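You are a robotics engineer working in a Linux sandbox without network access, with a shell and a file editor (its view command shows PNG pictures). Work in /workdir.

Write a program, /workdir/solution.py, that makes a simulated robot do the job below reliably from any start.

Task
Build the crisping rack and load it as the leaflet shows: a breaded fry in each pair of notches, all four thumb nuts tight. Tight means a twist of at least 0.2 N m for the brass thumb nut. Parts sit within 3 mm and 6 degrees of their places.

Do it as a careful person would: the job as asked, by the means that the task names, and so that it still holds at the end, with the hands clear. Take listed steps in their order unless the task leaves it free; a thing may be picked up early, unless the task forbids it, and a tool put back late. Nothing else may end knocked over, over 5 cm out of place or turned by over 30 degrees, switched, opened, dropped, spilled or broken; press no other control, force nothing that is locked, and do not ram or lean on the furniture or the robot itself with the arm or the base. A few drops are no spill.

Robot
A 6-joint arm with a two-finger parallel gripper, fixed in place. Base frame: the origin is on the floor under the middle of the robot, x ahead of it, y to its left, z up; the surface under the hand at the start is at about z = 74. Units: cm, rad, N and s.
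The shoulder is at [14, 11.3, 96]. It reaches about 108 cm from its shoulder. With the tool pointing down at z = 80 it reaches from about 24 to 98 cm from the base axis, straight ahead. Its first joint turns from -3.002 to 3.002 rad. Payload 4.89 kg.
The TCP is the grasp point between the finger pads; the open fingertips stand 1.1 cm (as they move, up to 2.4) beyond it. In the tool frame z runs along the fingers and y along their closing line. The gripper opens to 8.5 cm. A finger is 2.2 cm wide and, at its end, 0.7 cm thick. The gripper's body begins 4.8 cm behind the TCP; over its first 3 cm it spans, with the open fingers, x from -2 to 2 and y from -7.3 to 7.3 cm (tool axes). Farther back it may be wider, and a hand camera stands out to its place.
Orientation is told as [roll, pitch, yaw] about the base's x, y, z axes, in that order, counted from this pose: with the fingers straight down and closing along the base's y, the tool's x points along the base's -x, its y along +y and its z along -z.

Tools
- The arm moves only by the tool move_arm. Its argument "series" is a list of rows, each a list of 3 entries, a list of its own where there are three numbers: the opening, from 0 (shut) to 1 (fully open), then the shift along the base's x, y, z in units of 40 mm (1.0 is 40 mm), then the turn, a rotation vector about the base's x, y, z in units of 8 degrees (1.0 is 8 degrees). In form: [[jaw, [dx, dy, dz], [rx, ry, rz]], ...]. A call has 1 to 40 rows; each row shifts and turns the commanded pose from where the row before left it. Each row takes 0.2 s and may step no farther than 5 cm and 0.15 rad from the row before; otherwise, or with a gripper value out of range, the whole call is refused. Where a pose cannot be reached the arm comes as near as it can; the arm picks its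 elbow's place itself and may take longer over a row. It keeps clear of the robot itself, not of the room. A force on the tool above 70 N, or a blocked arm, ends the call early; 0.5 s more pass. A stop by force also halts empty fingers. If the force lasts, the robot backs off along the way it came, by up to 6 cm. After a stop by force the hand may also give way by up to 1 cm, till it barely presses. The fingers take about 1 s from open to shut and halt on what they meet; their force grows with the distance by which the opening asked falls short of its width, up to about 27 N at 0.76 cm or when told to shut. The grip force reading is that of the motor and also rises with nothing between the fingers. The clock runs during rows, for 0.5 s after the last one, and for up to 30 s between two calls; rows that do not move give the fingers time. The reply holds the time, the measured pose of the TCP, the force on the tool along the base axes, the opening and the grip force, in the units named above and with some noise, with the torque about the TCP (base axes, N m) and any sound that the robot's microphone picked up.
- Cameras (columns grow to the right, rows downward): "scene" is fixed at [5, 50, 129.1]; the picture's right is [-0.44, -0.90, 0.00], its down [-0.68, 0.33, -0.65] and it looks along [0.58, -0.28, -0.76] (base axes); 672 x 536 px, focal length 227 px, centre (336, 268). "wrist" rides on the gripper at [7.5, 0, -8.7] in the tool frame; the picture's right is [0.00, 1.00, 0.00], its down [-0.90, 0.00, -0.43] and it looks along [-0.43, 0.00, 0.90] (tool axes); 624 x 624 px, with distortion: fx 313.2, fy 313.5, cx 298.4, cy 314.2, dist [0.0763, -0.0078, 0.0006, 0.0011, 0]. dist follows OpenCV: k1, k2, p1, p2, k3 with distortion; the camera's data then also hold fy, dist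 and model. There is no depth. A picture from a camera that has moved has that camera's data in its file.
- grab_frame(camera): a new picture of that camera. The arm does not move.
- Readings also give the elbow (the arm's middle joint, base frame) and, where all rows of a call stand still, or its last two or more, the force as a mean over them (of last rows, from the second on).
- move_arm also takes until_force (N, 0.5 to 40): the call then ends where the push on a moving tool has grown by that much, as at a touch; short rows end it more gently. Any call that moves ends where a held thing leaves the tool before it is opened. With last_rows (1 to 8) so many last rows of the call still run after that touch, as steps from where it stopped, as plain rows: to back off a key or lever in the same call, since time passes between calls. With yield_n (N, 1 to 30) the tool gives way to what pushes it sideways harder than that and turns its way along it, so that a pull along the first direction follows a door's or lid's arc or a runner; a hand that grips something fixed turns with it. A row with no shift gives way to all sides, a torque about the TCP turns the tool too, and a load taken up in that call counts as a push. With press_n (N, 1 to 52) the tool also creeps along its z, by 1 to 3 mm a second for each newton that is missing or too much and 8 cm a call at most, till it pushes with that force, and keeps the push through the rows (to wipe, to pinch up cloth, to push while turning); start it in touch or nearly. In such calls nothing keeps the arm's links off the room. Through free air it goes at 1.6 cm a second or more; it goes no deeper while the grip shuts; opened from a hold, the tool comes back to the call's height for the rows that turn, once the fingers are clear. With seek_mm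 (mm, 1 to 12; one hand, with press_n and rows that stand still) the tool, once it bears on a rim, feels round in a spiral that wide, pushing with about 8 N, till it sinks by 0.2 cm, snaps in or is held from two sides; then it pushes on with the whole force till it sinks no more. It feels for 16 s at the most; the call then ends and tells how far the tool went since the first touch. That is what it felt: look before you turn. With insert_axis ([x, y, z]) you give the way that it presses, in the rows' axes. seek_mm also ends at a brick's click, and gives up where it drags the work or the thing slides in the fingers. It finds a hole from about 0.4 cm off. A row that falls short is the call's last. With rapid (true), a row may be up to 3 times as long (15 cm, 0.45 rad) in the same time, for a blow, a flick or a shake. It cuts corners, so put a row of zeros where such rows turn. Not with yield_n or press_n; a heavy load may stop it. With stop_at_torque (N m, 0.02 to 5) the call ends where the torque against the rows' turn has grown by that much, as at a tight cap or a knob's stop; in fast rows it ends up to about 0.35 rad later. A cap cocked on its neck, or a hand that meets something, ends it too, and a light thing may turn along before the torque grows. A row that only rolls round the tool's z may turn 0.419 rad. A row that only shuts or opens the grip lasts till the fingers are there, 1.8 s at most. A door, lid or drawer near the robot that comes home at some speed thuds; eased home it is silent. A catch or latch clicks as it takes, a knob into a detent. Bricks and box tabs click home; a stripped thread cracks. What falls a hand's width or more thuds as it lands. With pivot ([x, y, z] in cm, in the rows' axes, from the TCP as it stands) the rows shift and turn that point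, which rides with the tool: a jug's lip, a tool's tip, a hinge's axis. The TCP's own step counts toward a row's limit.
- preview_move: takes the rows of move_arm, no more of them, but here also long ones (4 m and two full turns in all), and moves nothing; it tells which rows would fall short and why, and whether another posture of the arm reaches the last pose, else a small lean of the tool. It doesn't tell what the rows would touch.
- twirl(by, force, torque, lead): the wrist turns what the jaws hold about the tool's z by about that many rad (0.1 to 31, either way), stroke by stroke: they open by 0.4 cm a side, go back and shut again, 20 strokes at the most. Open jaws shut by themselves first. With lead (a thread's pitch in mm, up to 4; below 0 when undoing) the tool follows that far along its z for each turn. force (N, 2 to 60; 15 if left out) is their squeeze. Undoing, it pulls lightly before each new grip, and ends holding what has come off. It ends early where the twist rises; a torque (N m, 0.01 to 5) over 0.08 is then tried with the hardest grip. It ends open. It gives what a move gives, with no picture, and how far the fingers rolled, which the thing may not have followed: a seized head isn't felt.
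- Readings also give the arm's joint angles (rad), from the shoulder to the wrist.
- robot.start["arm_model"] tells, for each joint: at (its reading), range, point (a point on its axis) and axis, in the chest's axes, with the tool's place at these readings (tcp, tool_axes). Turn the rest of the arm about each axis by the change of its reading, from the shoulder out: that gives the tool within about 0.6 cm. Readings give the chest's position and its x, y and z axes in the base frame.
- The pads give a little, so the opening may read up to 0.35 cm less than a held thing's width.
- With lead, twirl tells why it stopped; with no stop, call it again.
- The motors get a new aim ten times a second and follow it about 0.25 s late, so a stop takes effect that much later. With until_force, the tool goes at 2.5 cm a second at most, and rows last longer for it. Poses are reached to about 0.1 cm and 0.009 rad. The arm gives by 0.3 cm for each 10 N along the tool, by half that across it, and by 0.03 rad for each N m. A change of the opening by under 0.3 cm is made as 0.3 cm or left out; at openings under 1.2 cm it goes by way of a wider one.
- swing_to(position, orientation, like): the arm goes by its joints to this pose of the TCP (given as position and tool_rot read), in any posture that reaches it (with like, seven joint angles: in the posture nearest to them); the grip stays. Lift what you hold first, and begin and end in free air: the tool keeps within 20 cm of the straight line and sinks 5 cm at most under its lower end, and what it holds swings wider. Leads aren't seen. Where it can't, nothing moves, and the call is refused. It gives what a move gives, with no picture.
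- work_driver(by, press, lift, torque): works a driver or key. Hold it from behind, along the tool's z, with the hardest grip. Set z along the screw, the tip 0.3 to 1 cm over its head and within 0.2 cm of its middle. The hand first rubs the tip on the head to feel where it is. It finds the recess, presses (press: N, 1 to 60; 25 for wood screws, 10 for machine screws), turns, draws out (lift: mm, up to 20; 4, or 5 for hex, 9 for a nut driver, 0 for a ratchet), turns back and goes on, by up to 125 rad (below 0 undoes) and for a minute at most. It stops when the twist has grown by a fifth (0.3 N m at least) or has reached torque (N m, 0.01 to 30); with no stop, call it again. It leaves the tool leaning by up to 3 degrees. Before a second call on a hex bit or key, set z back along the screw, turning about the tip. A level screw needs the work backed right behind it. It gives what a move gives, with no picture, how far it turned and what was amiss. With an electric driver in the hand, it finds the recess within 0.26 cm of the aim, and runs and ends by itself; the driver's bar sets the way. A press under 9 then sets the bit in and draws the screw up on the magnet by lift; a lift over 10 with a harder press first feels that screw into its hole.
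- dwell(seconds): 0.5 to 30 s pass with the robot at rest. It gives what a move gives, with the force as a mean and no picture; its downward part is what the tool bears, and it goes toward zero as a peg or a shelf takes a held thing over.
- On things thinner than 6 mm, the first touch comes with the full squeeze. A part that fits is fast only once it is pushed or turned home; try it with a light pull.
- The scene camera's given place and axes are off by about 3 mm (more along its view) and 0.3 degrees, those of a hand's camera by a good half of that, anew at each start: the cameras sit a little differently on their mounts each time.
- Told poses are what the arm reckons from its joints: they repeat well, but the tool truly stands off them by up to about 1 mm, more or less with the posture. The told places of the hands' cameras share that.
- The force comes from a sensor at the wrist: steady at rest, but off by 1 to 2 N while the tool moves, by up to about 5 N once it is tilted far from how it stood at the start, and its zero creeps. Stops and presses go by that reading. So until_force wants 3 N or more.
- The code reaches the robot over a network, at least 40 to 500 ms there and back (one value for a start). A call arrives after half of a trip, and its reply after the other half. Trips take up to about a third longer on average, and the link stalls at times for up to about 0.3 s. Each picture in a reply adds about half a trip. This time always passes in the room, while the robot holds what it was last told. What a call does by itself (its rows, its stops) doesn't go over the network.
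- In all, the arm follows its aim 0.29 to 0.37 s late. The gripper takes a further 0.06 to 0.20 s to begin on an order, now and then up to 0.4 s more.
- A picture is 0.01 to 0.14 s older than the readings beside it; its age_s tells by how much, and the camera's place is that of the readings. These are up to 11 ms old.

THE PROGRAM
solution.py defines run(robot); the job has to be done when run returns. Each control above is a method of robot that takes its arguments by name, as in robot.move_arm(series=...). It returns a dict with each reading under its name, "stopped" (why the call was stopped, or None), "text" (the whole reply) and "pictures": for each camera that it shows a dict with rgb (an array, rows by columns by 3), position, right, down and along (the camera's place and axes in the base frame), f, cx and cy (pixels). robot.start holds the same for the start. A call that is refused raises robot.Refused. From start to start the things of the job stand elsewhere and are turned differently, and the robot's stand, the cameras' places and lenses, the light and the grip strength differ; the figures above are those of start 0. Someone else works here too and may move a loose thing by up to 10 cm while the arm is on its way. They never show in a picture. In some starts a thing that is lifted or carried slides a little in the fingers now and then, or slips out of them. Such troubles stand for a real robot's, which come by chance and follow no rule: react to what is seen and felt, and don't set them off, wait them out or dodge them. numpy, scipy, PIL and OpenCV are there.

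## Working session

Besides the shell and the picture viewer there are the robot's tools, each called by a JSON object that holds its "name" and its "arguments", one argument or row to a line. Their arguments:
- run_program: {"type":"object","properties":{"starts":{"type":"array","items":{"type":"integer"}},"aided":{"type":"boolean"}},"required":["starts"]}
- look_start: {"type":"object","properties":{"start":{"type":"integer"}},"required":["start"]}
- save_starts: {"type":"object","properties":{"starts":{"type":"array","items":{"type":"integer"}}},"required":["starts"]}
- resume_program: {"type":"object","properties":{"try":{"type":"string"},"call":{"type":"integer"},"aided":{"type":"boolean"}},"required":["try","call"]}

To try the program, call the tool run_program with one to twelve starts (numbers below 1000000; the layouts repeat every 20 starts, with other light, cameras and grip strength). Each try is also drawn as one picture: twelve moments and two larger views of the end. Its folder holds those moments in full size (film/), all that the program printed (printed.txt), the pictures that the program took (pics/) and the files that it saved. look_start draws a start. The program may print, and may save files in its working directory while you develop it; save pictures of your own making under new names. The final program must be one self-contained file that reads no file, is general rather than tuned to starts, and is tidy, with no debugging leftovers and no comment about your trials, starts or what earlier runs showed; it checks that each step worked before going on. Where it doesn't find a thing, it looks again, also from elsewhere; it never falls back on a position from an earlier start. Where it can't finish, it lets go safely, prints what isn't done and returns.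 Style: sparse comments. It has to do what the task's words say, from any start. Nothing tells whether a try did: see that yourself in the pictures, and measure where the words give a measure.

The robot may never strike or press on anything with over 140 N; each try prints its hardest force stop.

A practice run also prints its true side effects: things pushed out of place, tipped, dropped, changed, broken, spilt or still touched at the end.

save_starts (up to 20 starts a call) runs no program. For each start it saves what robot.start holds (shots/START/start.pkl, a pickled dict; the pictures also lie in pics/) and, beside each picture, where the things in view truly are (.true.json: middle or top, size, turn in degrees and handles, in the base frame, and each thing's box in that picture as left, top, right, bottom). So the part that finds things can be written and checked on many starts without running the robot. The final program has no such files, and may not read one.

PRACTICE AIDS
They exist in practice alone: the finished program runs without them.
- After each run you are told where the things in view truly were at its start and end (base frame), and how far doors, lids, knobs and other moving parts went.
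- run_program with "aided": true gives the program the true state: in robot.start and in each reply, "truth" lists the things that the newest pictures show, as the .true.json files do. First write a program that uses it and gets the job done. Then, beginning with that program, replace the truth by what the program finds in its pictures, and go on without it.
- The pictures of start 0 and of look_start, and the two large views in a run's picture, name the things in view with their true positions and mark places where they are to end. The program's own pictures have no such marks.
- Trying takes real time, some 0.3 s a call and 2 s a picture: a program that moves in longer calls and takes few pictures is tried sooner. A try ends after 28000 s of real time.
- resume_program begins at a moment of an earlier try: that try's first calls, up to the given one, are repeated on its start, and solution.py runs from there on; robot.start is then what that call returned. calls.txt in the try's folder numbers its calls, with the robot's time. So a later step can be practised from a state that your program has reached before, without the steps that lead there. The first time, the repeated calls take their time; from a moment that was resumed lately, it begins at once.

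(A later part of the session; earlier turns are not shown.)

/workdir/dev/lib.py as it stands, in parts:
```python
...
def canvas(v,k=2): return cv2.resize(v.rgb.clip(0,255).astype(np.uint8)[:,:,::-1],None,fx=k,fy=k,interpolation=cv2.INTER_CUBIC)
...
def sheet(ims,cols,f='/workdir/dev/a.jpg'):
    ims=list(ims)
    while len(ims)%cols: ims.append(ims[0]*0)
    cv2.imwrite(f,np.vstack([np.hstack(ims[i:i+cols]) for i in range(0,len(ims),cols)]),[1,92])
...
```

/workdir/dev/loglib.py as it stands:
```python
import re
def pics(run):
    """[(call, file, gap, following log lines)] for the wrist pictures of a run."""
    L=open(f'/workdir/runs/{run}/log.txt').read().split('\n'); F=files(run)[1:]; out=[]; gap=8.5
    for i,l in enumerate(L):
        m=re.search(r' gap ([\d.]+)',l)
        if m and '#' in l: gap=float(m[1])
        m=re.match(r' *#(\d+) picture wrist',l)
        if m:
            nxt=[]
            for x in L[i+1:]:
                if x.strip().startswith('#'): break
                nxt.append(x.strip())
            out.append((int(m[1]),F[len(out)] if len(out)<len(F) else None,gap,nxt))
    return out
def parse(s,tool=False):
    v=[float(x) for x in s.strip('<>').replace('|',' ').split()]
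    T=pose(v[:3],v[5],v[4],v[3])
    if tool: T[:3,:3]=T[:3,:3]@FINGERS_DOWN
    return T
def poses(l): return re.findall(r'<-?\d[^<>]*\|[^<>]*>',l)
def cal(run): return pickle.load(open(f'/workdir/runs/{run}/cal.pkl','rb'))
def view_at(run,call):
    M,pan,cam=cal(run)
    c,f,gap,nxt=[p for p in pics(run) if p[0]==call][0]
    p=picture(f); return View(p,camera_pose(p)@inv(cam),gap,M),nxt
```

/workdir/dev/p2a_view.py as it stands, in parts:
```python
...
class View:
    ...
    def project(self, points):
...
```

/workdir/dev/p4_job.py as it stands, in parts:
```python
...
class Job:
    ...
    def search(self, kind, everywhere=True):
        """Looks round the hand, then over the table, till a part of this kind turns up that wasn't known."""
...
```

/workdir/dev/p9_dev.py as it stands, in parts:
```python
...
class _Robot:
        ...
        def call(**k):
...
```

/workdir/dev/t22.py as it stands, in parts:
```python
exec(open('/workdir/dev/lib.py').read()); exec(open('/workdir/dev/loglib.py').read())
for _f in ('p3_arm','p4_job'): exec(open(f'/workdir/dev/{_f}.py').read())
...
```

```bash
cd /workdir; python3 dev/digest.py 018; tail -qn2 runs/018*/printed.txt
```

```text
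== 018_start101 real 660.8 {'grab_frame': 116.3, 'move_arm': 523.2} 21.1
   mount <-0.11 0.11 -0.19|-0.000 0.002 -0.004> pan <66.16 23.0 leaflet <83.15 35.47 74.00|0.000 0.000 -0.811> | found ffffffffrrrrsssstttt
   #211 thumb DROP [78.3, 29.53, 89.47] [in row 8
   #211 thumb < line_up -> None
   #211 thumb < place -> False
   #211 thumb > search thumb nut
   #219 thumb < pick -> False
   #228 thumb held x 0.13 dz 0.22 pitch 0.043 sup 0.55
   #230 thumb < thread_on -> False
   #233 thumb held x 0.06 dz 0.31 pitch 0.053 sup 0.51
   #240 thumb seated False thumb None 0.23
   #242 thumb seated False thumb <61.03 34.11 84.27|0.000 0.000 2.311> 0.65
   #244 thumb seated False thumb <61.01 34.06 84.48|0.000 0.000 2.311> 0.67
   held rail 0.79 seat rail 0.81 held fry 0.98 seat fry 0.90 held spacer 0.80 seat spacer 0.64 held thumb 0.51 seat thumb 0.23 | fry grip (2.8, 3.4) []
== 018_start102 real 922.9 {'grab_frame': 155.4, 'move_arm': 741.2} 24.0
   mount <0.09 0.22 0.09|0.003 0.001 -0.001> pan <54.67 24.54 7 leaflet <71.28 40.55 74.00|0.000 0.000 -0.747> | found ffffffffrrrrssstttt
   #27 rail held x -0.05 dz -0.23 pitch -0.008 sup 0.90
   #38 rail DROP [35.28, 49.18, 86.78] in row 7
   #38 rail < line_up -> None
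   #38 rail < place -> False
   #38 rail > search rail
   #76 fry held x -0.01 dz 0.08 pitch -0.089 sup 0.89
   #233 thumb DROP [31.18, 20.75, 84.73] in row 5
   #233 thumb < line_up -> None
   #233 thumb < place -> False
   #233 thumb > search thumb nut
   #246 thumb < thread_on -> False
   #259 fry DROP [86.39, 4.76, 77.22] [in row 3
   #266 fry held x 0.01 dz 0.32 pitch -0.058 sup 1.00
   #277 fry DROP [75.17, -2.77, 77.2] [in row 3
   held rail 0.88 seat rail 0.77 held fry 0.89 seat fry 0.63 held spacer 0.87 seat spacer 0.59 held thumb 1.00 seat thumb 0.85 | fry grip (0.0, 3.9) []
== 018_start103 real 809.7 {'grab_frame': 138.4, 'move_arm': 645.6} 24.7
   mount <0.23 0.20 0.32|-0.000 0.000 -0.001> pan <70.98 26.19  leaflet <87.31 41.66 74.00|0.000 0.000 -0.776> | found ffffffffrrrrsssstttt
   #42 rail < thread_on -> False
   #45 rail held x 0.02 dz -0.12 pitch -0.042 sup 0.90
   #169 rail < thread_on -> False
   #187 rail < thread_on -> False
   #252 fry DROP [84.74, -5.75, 77.27] in row 3
   #299 fry held x 0.38 dz 0.36 pitch 0.448 sup 0.98
   #305 fry seated False fry <65.93 30.64 83.70|0.000 0.000 -2.326> 0.74
   #309 fry seated False fry <65.90 30.65 83.70|0.000 0.000 -2.322> 0.65
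   #311 fry seated False fry <65.94 30.67 83.70|0.000 0.000 -2.328> 0.74
   held rail 0.87 seat rail 0.81 held fry 0.97 seat fry 0.63 held spacer 0.83 seat spacer 0.65 held thumb 0.98 seat thumb 0.87 | fry grip (0.0, 4.4) []
== 018_start105 real 804.9 {'grab_frame': 138.7, 'move_arm': 643.5} 22.8
   mount <0.07 0.05 0.61|0.003 0.006 0.000> pan <55.94 26.33 74 leaflet <65.42 43.19 74.00|0.000 0.000 -0.801> | found ffffffffrrrrsssstttt
   held rail 0.84 seat rail 0.73 held fry 0.98 seat fry 0.71 held spacer 0.86 seat spacer 0.68 held thumb 0.94 seat thumb 0.85 | fry grip (1.6, 2.6) []
== 018_start106 real 783.0 {'grab_frame': 131.9, 'move_arm': 626.6} 23.0
   mount <-0.03 -0.11 0.31|0.000 0.000 -0.000> pan <68.83 37.93 leaflet <76.85 50.01 74.00|0.000 0.000 -0.853> | found ffffffffrrrrsssstttt
   #236 fry DROP [91.98, 11.25, 77.22] in row 3
   #241 fry < pick -> False
   #296 fry held x -0.15 dz 0.46 pitch -0.101 sup 0.98
   held rail 0.81 seat rail 0.78 held fry 0.91 seat fry 0.79 held spacer 0.75 seat spacer 0.72 held thumb 1.00 seat thumb 0.89 | fry grip (0.0, 4.4) []
== 018_start108 real 834.6 {'grab_frame': 160.5, 'move_arm': 640.7} 31.3
   mount <0.03 -0.01 -0.14|-0.001 0.001 -0.002> pan <78.74 26.9 leaflet <88.00 42.69 74.00|0.000 0.000 -0.917> | found ffffffffrrrrsssstttt
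   #236 fry DROP [97.17, 6.04, 77.34] [in row 3
   #241 fry held x 0.07 dz 0.28 pitch 0.119 sup 0.98
   #255 fry held x 0.08 dz 0.08 pitch 0.128 sup 0.94
   #269 fry held x 0.38 dz 0.23 pitch 0.436 sup 0.98
   #275 fry > search fry
   #315 fry < search -> False
   held rail 0.86 seat rail 0.77 held fry 0.94 seat fry 0.76 held spacer 0.79 seat spacer 0.55 held thumb 0.98 seat thumb 0.94 | fry grip (0.1, 3.2) []
== 018_start109 real 787.9 {'grab_frame': 155.3, 'move_arm': 603.7} 28.8
   mount <0.16 0.13 0.02|-0.001 -0.001 -0.001> pan <52.82 29.60 leaflet <69.49 43.81 74.00|0.000 0.000 -0.860> | found ffffffffrrrrsssstttt
   #185 thumb DROP [40.07, 23.62, 84.23] in row 5
   #185 thumb < line_up -> None
   #185 thumb < place -> False
   #185 thumb > search thumb nut
   #233 thumb DROP [30.44, 23.34, 89.34] in row 8
   #233 thumb < line_up -> None
   #233 thumb < place -> False
   #233 thumb > search thumb nut
   #237 thumb > search thumb nut
   #277 thumb < search -> False
   held rail 0.79 seat rail 0.74 held fry 1.00 seat fry 0.84 held spacer 0.86 seat spacer 0.58 held thumb 0.98 seat thumb 0.97 | fry grip (2.3, 3.2) []
== 018_start111 real 529.6 {'grab_frame': 117.3, 'move_arm': 380.6} 29.9
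   mount <0.05 -0.03 -0.08|-0.000 0.001 -0.000> pan <51.67 17.6 leaflet <68.82 38.08 74.00|0.000 0.000 -0.746> | found ffffffffrrrrsssstttt
   #53 fry held x 0.03 dz -0.25 pitch -0.002 sup 0.90
   #140 spacer > search spacer
   #180 spacer < search -> False
   held rail 0.61 seat rail 0.78 held fry 0.90 seat fry 0.87 held spacer 0.91 seat spacer 0.63 | fry grip (2.6, 3.4) []
Stopped: a thumb nut that felt tight isn't seen in its place
Not done: 2 of the thumb nuts, 4 of the upper fries
The rack is built, tightened and loaded.
The rack is built, tightened and loaded.
The rack is built, tightened and loaded.
The rack is built, tightened and loaded.
Stopped: no fry is to be seen where the hand can take it
Not done: 1 of the upper fries
Stopped: no thumb nut is to be seen where the hand can take it
Not done: 1 of the thumb nuts, 4 of the upper fries
Stopped: no spacer is to be seen where the hand can take it
Not done: 1 of the spacers, 2 of the upper rails, 4 of the thumb nuts, 4 of the upper fries
```

```bash
cd /workdir && python3 - <<'E'
import re,glob
for d in sorted(glob.glob('runs/018*')+glob.glob('runs/012*')):
    L=open(d+'/log.txt').read().split('\n'); print('==',d[5:])
    for i,l in enumerate(L):
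        if l.strip().startswith('> pick thumb'):
            out=[]; n=0
            for x in L[i+1:i+40]:
                x=x.strip()
                m=re.match(r'#(\d+) move_arm (\d+) .*t ([\d.]+) \[(.*?)\] \[(.*?)\] F.* gap ([\d.]+) ([\d.]+)(.*)',x)
                if m and (n or float(m[7])>10):
                    if not n: t0=float(m[3]); out.append('#%s z%.2f pitch %s'%(m[1],float(m[4].split(',')[2]),m[5].split(',')[1]))
                    n+=1; out.append('%.1f:%s%s'%(float(m[3])-t0,m[6],'!' if 'left the' in m[8] else ''))
                    if 'left the' in m[8] or n>4: break
                if x.startswith('= see_held'): out.append('held'+re.search(r'held <(\S+ \S+ \S+)\|\S+ (\S+)',x).expand(r'(\1 p\2)'))
                if x.startswith('< pick -> False'): break
            print('  ',' '.join(out))
E
```

```text
== 012_start11
== 012_start13
   #184 z76.86 pitch  -0.004 0.0:2.64 2.3:2.64 4.9:2.64 held(0.00 -0.01 2.06 p0.011) 6.2:2.64 7.8:2.59
   #197 z76.87 pitch  0.004 0.0:2.56 2.4:2.56 5.3:2.56 held(0.01 -0.00 2.08 p-0.011) 6.7:2.56 8.2:2.56
   #210 z76.89 pitch  0.002 0.0:2.69 2.3:2.69 5.1:2.69 held(-0.04 -0.01 2.08 p0.011) 6.5:2.69 8.2:2.69
   #223 z76.77 pitch  0.0 0.0:2.69 2.4:2.69 5.1:2.69 held(0.00 -0.01 1.98 p0.009) 6.5:2.69 8.2:2.64
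== 012_start19
   #221 z76.84 pitch  0.0 0.0:2.56 2.3:2.56 5.1:2.56 held(-0.01 0.01 2.07 p0.010) 6.8:2.56 8.5:2.56
   #234 z76.83 pitch  0.003 0.0:2.65 2.3:2.65 5.0:2.65 held(0.03 0.01 2.08 p0.011) 6.3:2.65 7.9:2.6
   #247 z76.79 pitch  -0.002 0.0:2.69 2.3:2.69 5.8:2.69 held(0.03 0.01 2.03 p0.016) 7.1:2.69 8.7:2.69
   #260 z76.84 pitch  -0.004 0.0:2.69 2.3:2.69 5.8:2.69 held(-0.04 0.01 2.04 p0.020) 7.1:2.69 8.7:2.69
== 012_start7
   #184 z76.87 pitch  0.0 0.0:2.55 2.6:2.55 5.3:2.55 held(0.07 0.07 2.09 p0.010) 7.4:2.55 9.3:2.55
   #197 z76.83 pitch  -0.004 0.0:2.62 2.6:2.62 5.7:2.62 held(0.07 0.08 2.05 p0.014) 7.8:2.62 9.8:2.55
   #210 z76.80 pitch  -0.002 0.0:2.7 2.5:2.7 4.5:0.0!
   #221 z76.77 pitch  0.002 0.0:2.55 2.6:2.55 7.8:2.55 held(-0.09 0.07 1.96 p0.017) 9.8:2.55 11.7:2.55
   #234 z76.88 pitch  -0.002 0.0:2.55 2.6:2.55 5.4:2.55 held(0.04 0.07 2.11 p0.013) 7.5:2.55 9.4:2.55
== 018_start101
   #184 z76.80 pitch  0.002 0.0:2.67 2.3:2.67 4.9:2.67 held(-0.02 -0.00 2.01 p0.007) 6.5:2.67 8.2:2.67
   #197 z76.79 pitch  -0.002 0.0:2.67 2.4:2.67 5.3:2.67 held(0.08 0.01 1.91 p0.019) 6.9:2.67 8.6:2.67
   #210 z76.88 pitch  -0.004 0.0:2.55 2.2:0.0!
   #218 z76.81 pitch  0.004 0.0:0.0 2.0:4.35
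   #225 z76.83 pitch  -0.003 0.0:2.55 2.4:2.55 4.8:2.55 held(0.13 0.01 2.21 p0.043) 6.3:2.55 7.8:2.55
== 018_start102
   #193 z76.85 pitch  0.002 0.0:2.57 2.7:2.57 5.9:2.57 held(0.02 0.05 2.07 p0.003) 7.9:2.57 9.8:2.57
   #206 z76.85 pitch  0.004 0.0:2.69 2.6:2.69 5.4:2.69 held(-0.04 0.05 2.04 p0.002) 7.5:2.69 9.5:2.69
   #219 z76.78 pitch  -0.002 0.0:2.69 2.6:2.69 5.4:2.69 held(-0.03 0.04 2.02 p0.016) 7.5:2.69 9.4:2.69
   #232 z76.83 pitch  0.0 0.0:2.57 2.0:0.0!
   #241 z76.79 pitch  -0.002 0.0:2.64 2.6:2.64 5.1:2.64 held(-0.09 0.04 2.10 p-0.014) 7.1:2.64 8.6:2.64
== 018_start103
   #200 z76.75 pitch  0.002 0.0:2.56 2.3:2.56 4.9:2.56 held(-0.05 -0.04 1.99 p-0.000) 6.3:2.56 8.0:2.56
   #213 z76.79 pitch  0.002 0.0:2.69 2.4:2.69 4.9:2.69 held(0.02 -0.04 1.98 p0.007) 6.4:2.69 7.9:2.69
   #226 z76.84 pitch  -0.002 0.0:2.69 2.4:2.69 5.1:2.69 held(0.02 -0.03 2.06 p0.013) 6.6:2.69 8.3:2.69
   #239 z76.84 pitch  -0.003 0.0:2.56 2.4:2.56 5.3:2.56 held(-0.02 -0.04 2.02 p0.014) 6.8:2.56 8.5:2.56
== 018_start105
   #188 z76.90 pitch  0.001 0.0:2.65 2.5:2.65 5.7:2.65 held(-0.00 0.06 2.08 p0.007) 7.3:2.65 9.1:2.65
   #201 z76.79 pitch  0.0 0.0:2.69 2.5:2.69 5.5:2.69 held(-0.09 0.06 2.02 p0.003) 7.1:2.69 8.9:2.69
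   #214 z76.78 pitch  -0.001 0.0:2.55 2.5:2.55 4.5:2.55 held(-0.08 0.06 1.98 p0.011) 6.1:2.55 7.9:2.55
   #227 z76.82 pitch  0.002 0.0:2.69 2.5:2.69 5.4:2.69 held(-0.10 0.06 2.04 p0.002) 7.0:2.69 8.9:2.69
== 018_start106
   #184 z76.80 pitch  0.002 0.0:2.6 2.4:2.6 4.9:2.6 held(-0.01 -0.03 2.02 p0.009) 6.3:2.6 8.0:2.56
   #197 z76.88 pitch  -0.001 0.0:2.68 2.4:2.68 4.7:2.68 held(-0.02 -0.02 2.08 p0.012) 6.1:2.68 7.8:2.64
   #210 z76.83 pitch  0.0 0.0:2.64 2.3:2.64 5.5:2.64 held(-0.05 -0.02 2.04 p0.016) 6.9:2.64 8.5:2.6
   #223 z76.84 pitch  0.0 0.0:2.68 2.3:2.68 5.0:2.68 held(-0.01 -0.03 2.05 p0.014) 6.5:2.68 8.3:2.68
== 018_start108
   #184 z76.91 pitch  -0.002 0.0:2.65 2.3:2.65 5.4:2.65 held(-0.02 -0.00 2.10 p0.014) 6.8:2.65 8.3:2.65
   #197 z76.86 pitch  0.002 0.0:2.56 2.3:2.56 5.4:2.56 held(-0.06 0.01 2.07 p0.006) 6.8:2.56 8.5:2.56
   #210 z76.78 pitch  -0.002 0.0:2.6 2.3:2.6 5.6:2.6 held(0.02 -0.00 1.99 p0.017) 7.1:2.6 8.6:2.6
   #223 z76.87 pitch  -0.001 0.0:2.67 2.4:2.67 7.3:2.67 held(0.07 -0.00 2.14 p0.004) 8.7:2.67 10.4:2.67
== 018_start109
   #184 z76.83 pitch  0.0 0.0:2.64 1.6:0.0!
   #193 z76.76 pitch  -0.002 0.0:2.64 2.5:2.64 5.3:2.64 held(-0.00 -0.02 1.96 p0.015) 7.2:2.64 9.4:2.6
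   #206 z76.83 pitch  0.0 0.0:2.56 2.5:2.56 5.2:2.56 held(-0.11 -0.01 2.01 p0.009) 7.1:2.56 9.0:2.56
   #219 z76.84 pitch  0.002 0.0:2.68 2.4:2.68 5.0:2.68 held(-0.00 -0.02 2.05 p0.013) 6.9:2.68 8.8:2.68
   #232 z76.81 pitch  -0.002 0.0:2.68 2.6:0.0!
== 018_start111
```

```bash
cd /workdir && grep -n "left the tool" runs/00[5-9]*/log.txt runs/01[01]*/log.txt | cut -c1-200; sed -n '/#207 /,/#245 /p' runs/018_start101/log.txt | cut -c1-210 | grep -v "^ *stock"
```

```text
runs/009_start4/log.txt:446:   #194 move_arm 8  t 429.0 [16.09, 41.92, 85.57] [-0.002, -0.002, 2.316] F [-0.6, 0.2, -0.4] gap 0.0 20.0 stopped in row 6: the held thing left the tool; the commanded pos
runs/009_start4/log.txt:581:   #255 move_arm 8  t 960.0 [41.79, 4.8, 83.73] [-0.002, 0.002, -0.26] F [-0.1, -0.5, 0.1] gap 0.0 20.6 stopped in row 5: the held thing left the tool; the commanded pose i
runs/009_start4/log.txt:681:   #302 move_arm 2  t 1367.0 [36.75, 32.4, 89.4] [0.002, 0.0, -0.52] F [-0.4, -0.4, -0.1] gap 0.0 20.3 stopped in row 2: the held thing left the tool; the commanded pose is
  #207 picture wrist
  = close_in thumb nut<78.34 29.53 74.78|0.000 0.000 0.000> <11.50 -3.60 10.58|0.000 0.000 0.000> -> (-7.16 <78.34 29.53 76.77|0.000 0.000 -0.262> 4.30) 
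  #208 move_arm 7  t 389.7 [78.28, 29.53, 78.98] [-0.003, -0.004, -0.258] F [-0.1, 0.7, 1.1] gap 4.28 0.0 
  #209 move_arm 5 {'until_force': 4.0} t 391.5 [78.26, 29.55, 76.86] [-0.003, -0.004, -0.258] F [0.3, 0.4, 1.0] gap 4.28 0.1 
  = lower <78.34 29.53 76.77|0.000 0.000 -0.262> 4.00 -> 0.00 
  #210 move_arm 3  t 393.4 [78.26, 29.55, 76.88] [-0.003, -0.004, -0.258] F [0.1, 0.4, 1.1] gap 2.55 28.3 
 < pick -> True 
 > place <11.50 -3.60 10.58|0.000 0.000 0.000>
  > line_up <11.50 -3.60 10.58|0.000 0.000 0.000> 4.71
   #211 move_arm 8  t 395.6 [78.3, 29.53, 89.47] [0.0, 0.002, -0.258] F [-0.1, 0.7, 0.0] gap 0.0 22.3 heard: thud | stopped in row 8: the held thing left the tool; the commanded pose is now the measured one
  < line_up -> None 
 < place -> False 
 > search thumb nut
  #212 move_arm 8  t 398.1 [81.02, 30.64, 97.98] [0.0, -0.002, 0.389] F [-0.4, 0.5, 0.3] gap 8.47 0.1 
  #213 picture wrist
 < search {'everywhere': False} -> True 
 = choose thumb nut (<11.50 -3.60 10.58|0.000 0.000 0.000> <11.50 3.60 10.58|0.000 0.000 0.000>) -> (thumb nut<58.76 45.53 74.78|0.000 0.000 0.000> <11.50 -3.60 10.58|0.000 0.000 0.000>) 
 > pick thumb nut<58.76 45.53 74.78|0.000 0.000 0.000> <11.50 -3.60 10.58|0.000 0.000 0.000>
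  #214 move_arm 11  t 401.9 [58.82, 45.51, 87.61] [0.0, 0.0, 0.519] F [0.4, 0.1, 0.9] gap 4.28 0.1 
  #215 picture wrist
  = close_in thumb nut<58.82 45.49 74.78|0.000 0.000 0.000> <11.50 -3.60 10.58|0.000 0.000 0.000> -> (-7.35 <58.82 45.49 76.77|0.000 0.000 0.524> 4.30) 
  #216 move_arm 6  t 404.3 [58.89, 45.54, 78.93] [0.0, 0.004, 0.527] F [0.2, 0.2, 0.8] gap 4.28 0.0 
  #217 move_arm 5 {'until_force': 4.0} t 406.1 [58.9, 45.55, 76.81] [0.0, 0.004, 0.527] F [-0.2, 0.6, 1.0] gap 4.28 0.2 
  = lower <58.82 45.49 76.77|0.000 0.000 0.524> 4.00 -> 0.00 
  #218 move_arm 3  t 408.1 [58.9, 45.55, 76.81] [0.0, 0.004, 0.527] F [-0.3, 0.4, 1.1] gap 0.0 21.3 
  #219 move_arm 3  t 410.1 [58.9, 45.55, 76.81] [0.0, 0.004, 0.527] F [0.0, 0.5, 1.1] gap 4.35 0.0 
 < pick -> False 
 = choose thumb nut (<11.50 -3.60 10.58|0.000 0.000 0.000> <11.50 3.60 10.58|0.000 0.000 0.000>) -> (thumb nut<78.23 34.49 74.78|0.000 0.000 0.000> <11.50 -3.60 10.58|0.000 0.000 0.000>) 
 > pick thumb nut<78.23 34.49 74.78|0.000 0.000 0.000> <11.50 -3.60 10.58|0.000 0.000 0.000>
  #220 move_arm 8  t 412.5 [58.84, 45.51, 88.74] [0.0, 0.004, 0.527] F [0.2, 0.5, 0.0] gap 4.35 0.1 
  #221 move_arm 9  t 415.1 [78.27, 34.49, 88.74] [0.002, 0.003, 0.26] F [-0.6, 0.0, 0.6] gap 4.35 0.0 
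  #222 picture wrist
  = close_in thumb nut<78.16 34.57 74.78|0.000 0.000 0.035> <11.50 -3.60 10.58|0.000 0.000 0.000> -> (-7.35 <78.16 34.57 76.77|0.000 0.000 0.262> 4.30) 
  #223 move_arm 7  t 417.8 [78.22, 34.54, 78.96] [0.002, 0.003, 0.26] F [-0.1, -0.1, 1.0] gap 4.35 0.0 
  #224 move_arm 5 {'until_force': 4.0} t 419.6 [78.25, 34.54, 76.76] [0.002, 0.003, 0.26] F [0.0, 0.6, 0.7] gap 4.35 0.0 
  = lower <78.16 34.57 76.77|0.000 0.000 0.262> 4.00 -> 0.00 
  #225 move_arm 3  t 421.5 [78.2, 34.55, 76.83] [-0.003, -0.003, 0.26] F [0.0, 0.3, 0.7] gap 2.55 28.3 
 < pick -> True 
 > place <11.50 -3.60 10.58|0.000 0.000 0.000>
  > line_up <11.50 -3.60 10.58|0.000 0.000 0.000> 4.71
   #226 move_arm 8  t 423.9 [78.17, 34.59, 89.37] [-0.003, -0.003, 0.26] F [0.2, 0.1, -0.3] gap 2.55 28.9 
   #227 move_arm 8  t 426.3 [61.05, 34.06, 89.41] [-0.001, -0.007, 0.738] F [0.4, 0.2, 0.2] gap 2.55 28.9 
   #228 picture wrist
   = see_held view -> True sup 0.55 seen 0.74 held <0.13 0.01 2.21|-0.003 0.043 -0.000> at <60.96 33.99 87.20|0.002 0.036 0.738>
   = follow_pan view -> True sup 1.00 seen 0.40 <66.15 23.13 74.00|0.000 0.000 2.312>
  < line_up -> <61.08 34.07 86.79|-0.003 -0.043 0.741> 
  > thread_on <11.50 -3.60 10.58|0.000 0.000 0.000> <61.08 34.07 86.79|-0.003 -0.043 0.741> False
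   #229 move_arm 2  t 427.8 [61.18, 34.09, 88.85] [0.0, -0.045, 0.736] F [-0.1, 0.4, 0.4] gap 2.55 29.3 
   #230 move_arm 4 {'until_force': 8.0} t 429.3 [61.15, 34.09, 88.11] [0.0, -0.045, 0.736] F [-0.2, 0.0, 0.7] gap 2.55 28.4 stopped in row 4: the force on the tool changed by as much as was asked; the commanded
   = lower <61.08 34.07 87.04|-0.003 -0.043 0.741> 8.00 -> 1.07 
  < thread_on -> False 
  > line_up <11.50 -3.60 10.58|0.000 0.000 0.000> 4.71
   #231 move_arm 1  t 430.2 [61.15, 34.09, 89.46] [0.0, -0.045, 0.736] F [-0.1, 0.2, -0.3] gap 2.55 28.4 
   #232 move_arm 2  t 431.4 [61.16, 34.1, 89.46] [0.0, -0.045, 0.736] F [-0.1, 0.2, -0.3] gap 2.55 28.2 
   #233 picture wrist
   = see_held view -> True sup 0.51 seen 0.74 held <0.06 0.01 2.30|-0.003 0.053 -0.000> at <61.18 34.13 87.16|0.003 0.008 0.736>
   = follow_pan view -> True sup 1.00 seen 0.40 <66.14 23.10 74.00|0.000 0.000 2.311>
  < line_up -> <61.00 33.98 86.88|-0.003 -0.053 0.740> 
  > thread_on <11.50 -3.60 10.58|0.000 0.000 0.000> <61.00 33.98 86.88|-0.003 -0.053 0.740> True
   #234 move_arm 2  t 432.9 [61.0, 34.02, 88.92] [-0.002, -0.052, 0.743] F [0.0, 0.3, 0.3] gap 2.55 28.6 
   #235 move_arm 4 {'until_force': 8.0} t 434.3 [61.04, 34.0, 88.08] [-0.004, -0.052, 0.743] F [0.1, 0.4, 0.9] gap 2.55 28.6 stopped in row 4: the force on the tool changed by as much as was asked; the commande
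   = lower <61.00 33.98 87.13|-0.003 -0.053 0.740> 8.00 -> 0.95 
   #236 move_arm 4 {'press_n': 6.0, 'seek_mm': 3.0} t 439.8 [60.82, 33.93, 86.59] [-0.002, -0.052, 0.743] F [-0.1, 0.0, 1.5] gap 2.55 29.0 the tool went since the first touch: [-0.17, -0.08, -1.51] | stopped in
   #237 move_arm 2 {'until_force': 8.0} t 440.9 [60.86, 33.93, 87.12] [-0.004, -0.052, 0.743] F [-0.1, 0.0, -0.3] gap 2.55 28.5 
   = lower <60.82 33.93 87.13|-0.002 -0.052 0.743> 8.00 -> 0.00 
  < thread_on -> True 
  #238 move_arm 3  t 442.5 [60.86, 33.93, 87.11] [-0.004, -0.052, 0.743] F [-0.2, 0.1, 0.2] gap 3.8 0.1 
 < place -> True 
 #239 move_arm 1  t 443.5 [60.83, 33.92, 88.82] [-0.002, -0.052, 0.743] F [-0.3, 0.3, -0.1] gap 3.8 0.1 
 #240 picture wrist
 > check thumb nut <11.50 -3.60 10.58|0.000 0.000 0.000> view
  = follow_pan view -> True sup 0.99 seen 0.39 <66.17 23.10 74.00|0.000 0.000 2.311>
  = seated view thumb nut <11.50 -3.60 11.18|0.000 0.000 0.000> -> (False None) sup 0.23 seen 1.00
  #241 move_arm 15  t 447.5 [64.82, 29.98, 95.66] [-0.002, 0.0, -0.829] F [-0.6, 0.4, 0.3] gap 3.8 0.1 
  #242 picture wrist
  = follow_pan view -> True sup 0.99 seen 0.79 <66.17 23.09 74.00|0.000 0.000 2.311>
  = seated view thumb nut <11.50 -3.60 11.18|0.000 0.000 0.000> -> (False <61.03 34.11 84.27|0.000 0.000 2.311>) sup 0.65 seen 1.00
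  #243 move_arm 15  t 451.5 [65.11, 37.71, 99.57] [-0.005, 0.0, 0.738] F [0.1, -0.2, 0.3] gap 3.8 0.1 
  #244 picture wrist
  = follow_pan view -> True sup 1.00 seen 0.76 <66.18 23.09 74.00|0.000 0.000 2.311>
  = seated view thumb nut <11.50 -3.60 11.18|0.000 0.000 0.000> -> (False <61.01 34.06 84.48|0.000 0.000 2.311>) sup 0.67 seen 1.00
> withdraw
 #245 move_arm 6  t 453.7 [56.57, 32.24, 106.03] [0.0, -0.002, 0.569] F [0.1, 0.7, -0.3] gap 8.53 0.0 
```

```bash
cd /workdir && cat > dev/show.py <<'E'
exec(open('/workdir/dev/lib.py').read()); exec(open('/workdir/dev/loglib.py').read())
# usage: show.py cols run:call[:x,y,z[:halfpx]] ...
ims=[]
for a in sys.argv[2:]:
    p=a.split(':'); v=view_at(p[0],int(p[1]))[0]; im=canvas(v,1)
    if len(p)>2:
        c=v.project(np.array([float(x) for x in p[2].split(',')])); h=int(p[3]) if len(p)>3 else 60
        im=cv2.resize(cv2.getRectSubPix(im,(2*h,2*h),tuple(map(float,c))),(480,480),interpolation=cv2.INTER_CUBIC)
    else: im=cv2.resize(im,(480,480),interpolation=cv2.INTER_AREA)
    cv2.putText(im,p[0][4:]+' #'+p[1],(5,18),0,0.6,(0,255,0),1); ims.append(im)
sheet(ims,int(sys.argv[1]))
E
r=018_start101; python3 dev/show.py 4 $r:207:78.3,29.5,75 $r:222:78.2,34.5,75 $r:200:61,34,87:70 $r:228:61,34,87:70 $r:240:61,34,85:70 $r:242:61,34,85 $r:244:61,34,85 $r:215 2>&1 | tail -3; grep -n "picture" runs/$r/log.txt | sed -n '/#19[0-9]\|#20[0-9]/p'
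```

```text
517: #192 picture wrist
527:  #194 picture wrist
539:   #200 picture wrist
551: #205 picture wrist
561:  #207 picture wrist
```

View /workdir/dev/a.jpg

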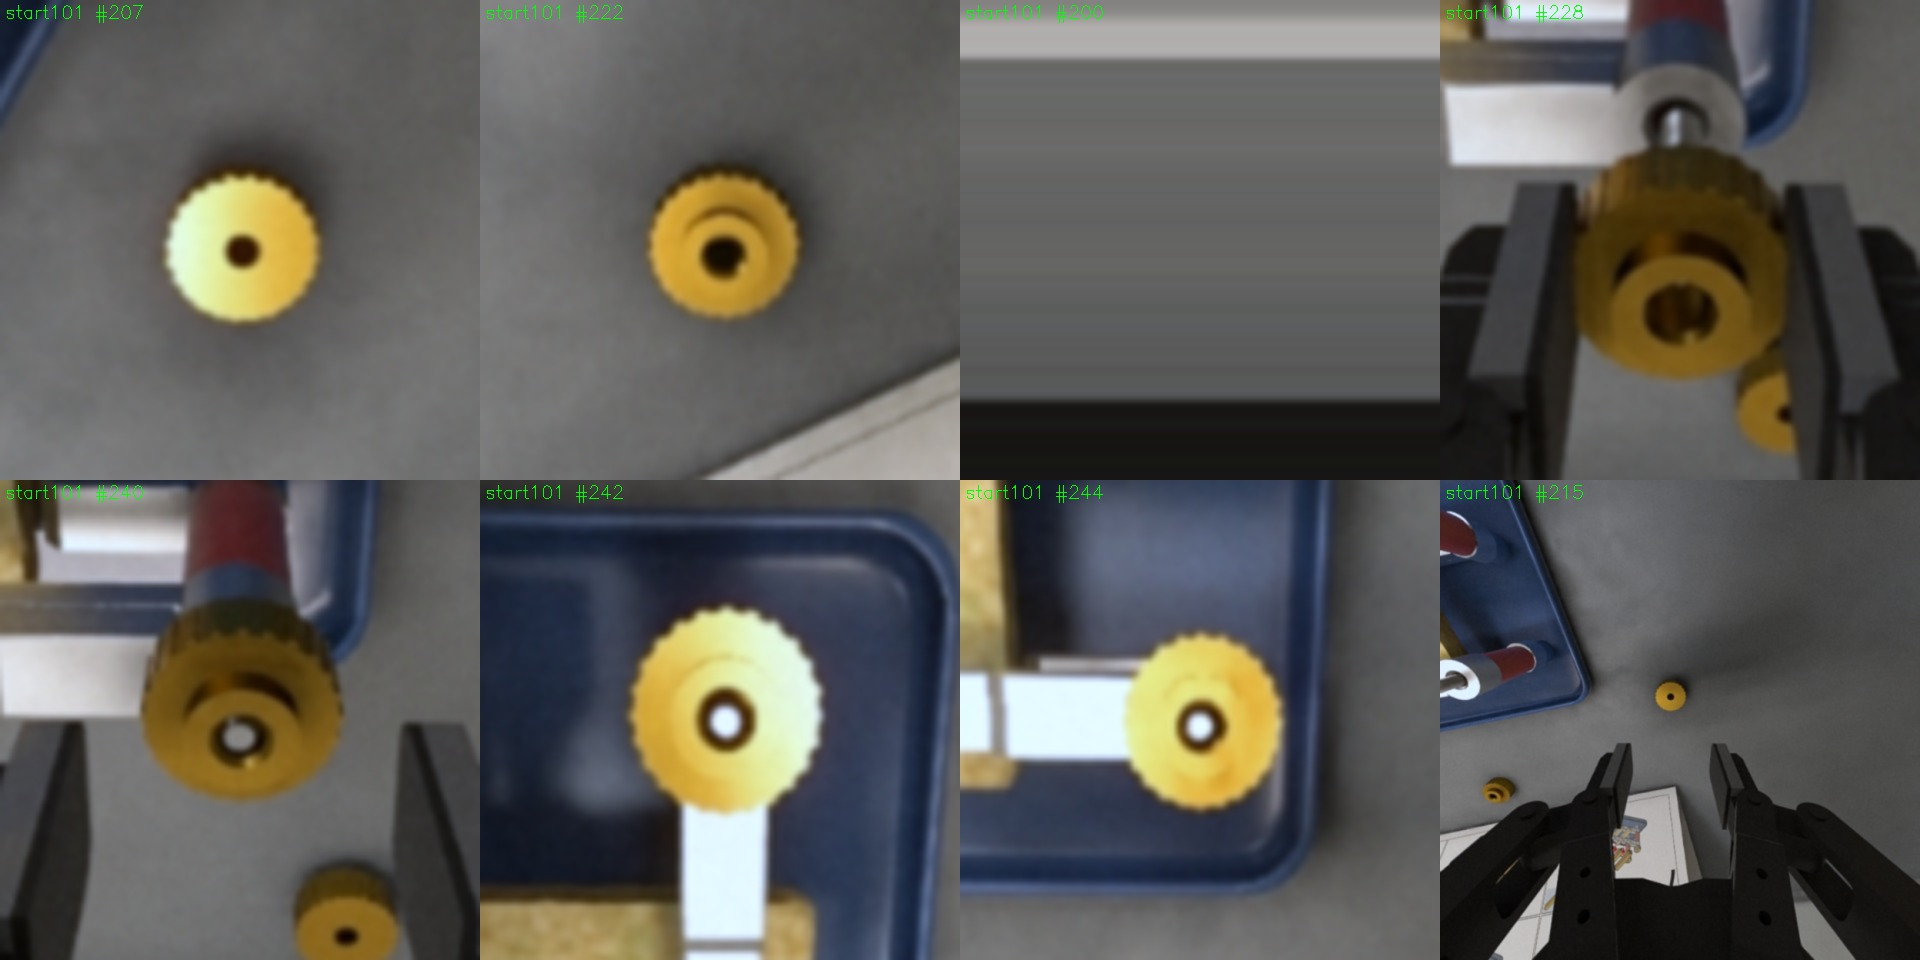

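```bash
cd /workdir; ls; ls dev; wc -l dev/p*.py; cat dev/mk.sh; cat dev/quick.py; ls runs | tail -30
```

```text
dev
pics
runs
shots
solution.py
start0
a.jpg
a.png
b.png
base.py
c.png
cal0.pkl
cam.py
collect.py
digest.py
ed.py
exp2.py
exp3.py
exp4.py
lib.py
loglib.py
m_scene_0.jpg
m_scene_12.jpg
m_scene_18.jpg
m_scene_6.jpg
m_wrist_0.jpg
m_wrist_12.jpg
m_wrist_18.jpg
m_wrist_6.jpg
mk.sh
mo.py
mont.py
p1_head.py
p2a_view.py
p2b_parts.py
p2c_find.py
p3_arm.py
p4_job.py
p9_dev.py
quick.py
show.py
t1.py
t10.py
t11.py
t12.py
t13.py
t14.py
t15.py
t16.py
t17.py
t2.py
t20.py
t21.py
t22.py
t3.py
t4.py
t5.py
t6.py
t7.py
t8.py
t9.py
   82 dev/p1_head.py
  215 dev/p2a_view.py
   95 dev/p2b_parts.py
  179 dev/p2c_find.py
  135 dev/p3_arm.py
  546 dev/p4_job.py
   84 dev/p9_dev.py
 1336 total
cd /workdir; cat dev/p1_head.py dev/p2a_view.py dev/p2b_parts.py dev/p2c_find.py dev/p3_arm.py dev/p4*.py > solution.py
[ "$1" = final ] || cat dev/p9_dev.py >> solution.py
python3 -m pyflakes solution.py 2>/dev/null; python3 -c "import ast;ast.parse(open('solution.py').read())"; wc -l solution.py
def _quick(self, slot):
    return True
Job.tighten = _quick
_seated = Job.seated
def _s2(self, view, kind, slot):
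    return _seated(self, view, kind, shifted(slot, 0.6 * UP) if kind is NUTS else slot)
Job.seated = _s2
008_start8
009_start4
010_start0
011_start4
012_start11
012_start13
012_start19
012_start7
013_start11
013_start19
013_start39
013_start4
014_start19
014_start39
014_start4
014_start59
015_start19
016_start19
017_start11
017_start19
017_start39
017_start4
018_start101
018_start102
018_start103
018_start105
018_start106
018_start108
018_start109
018_start111
```

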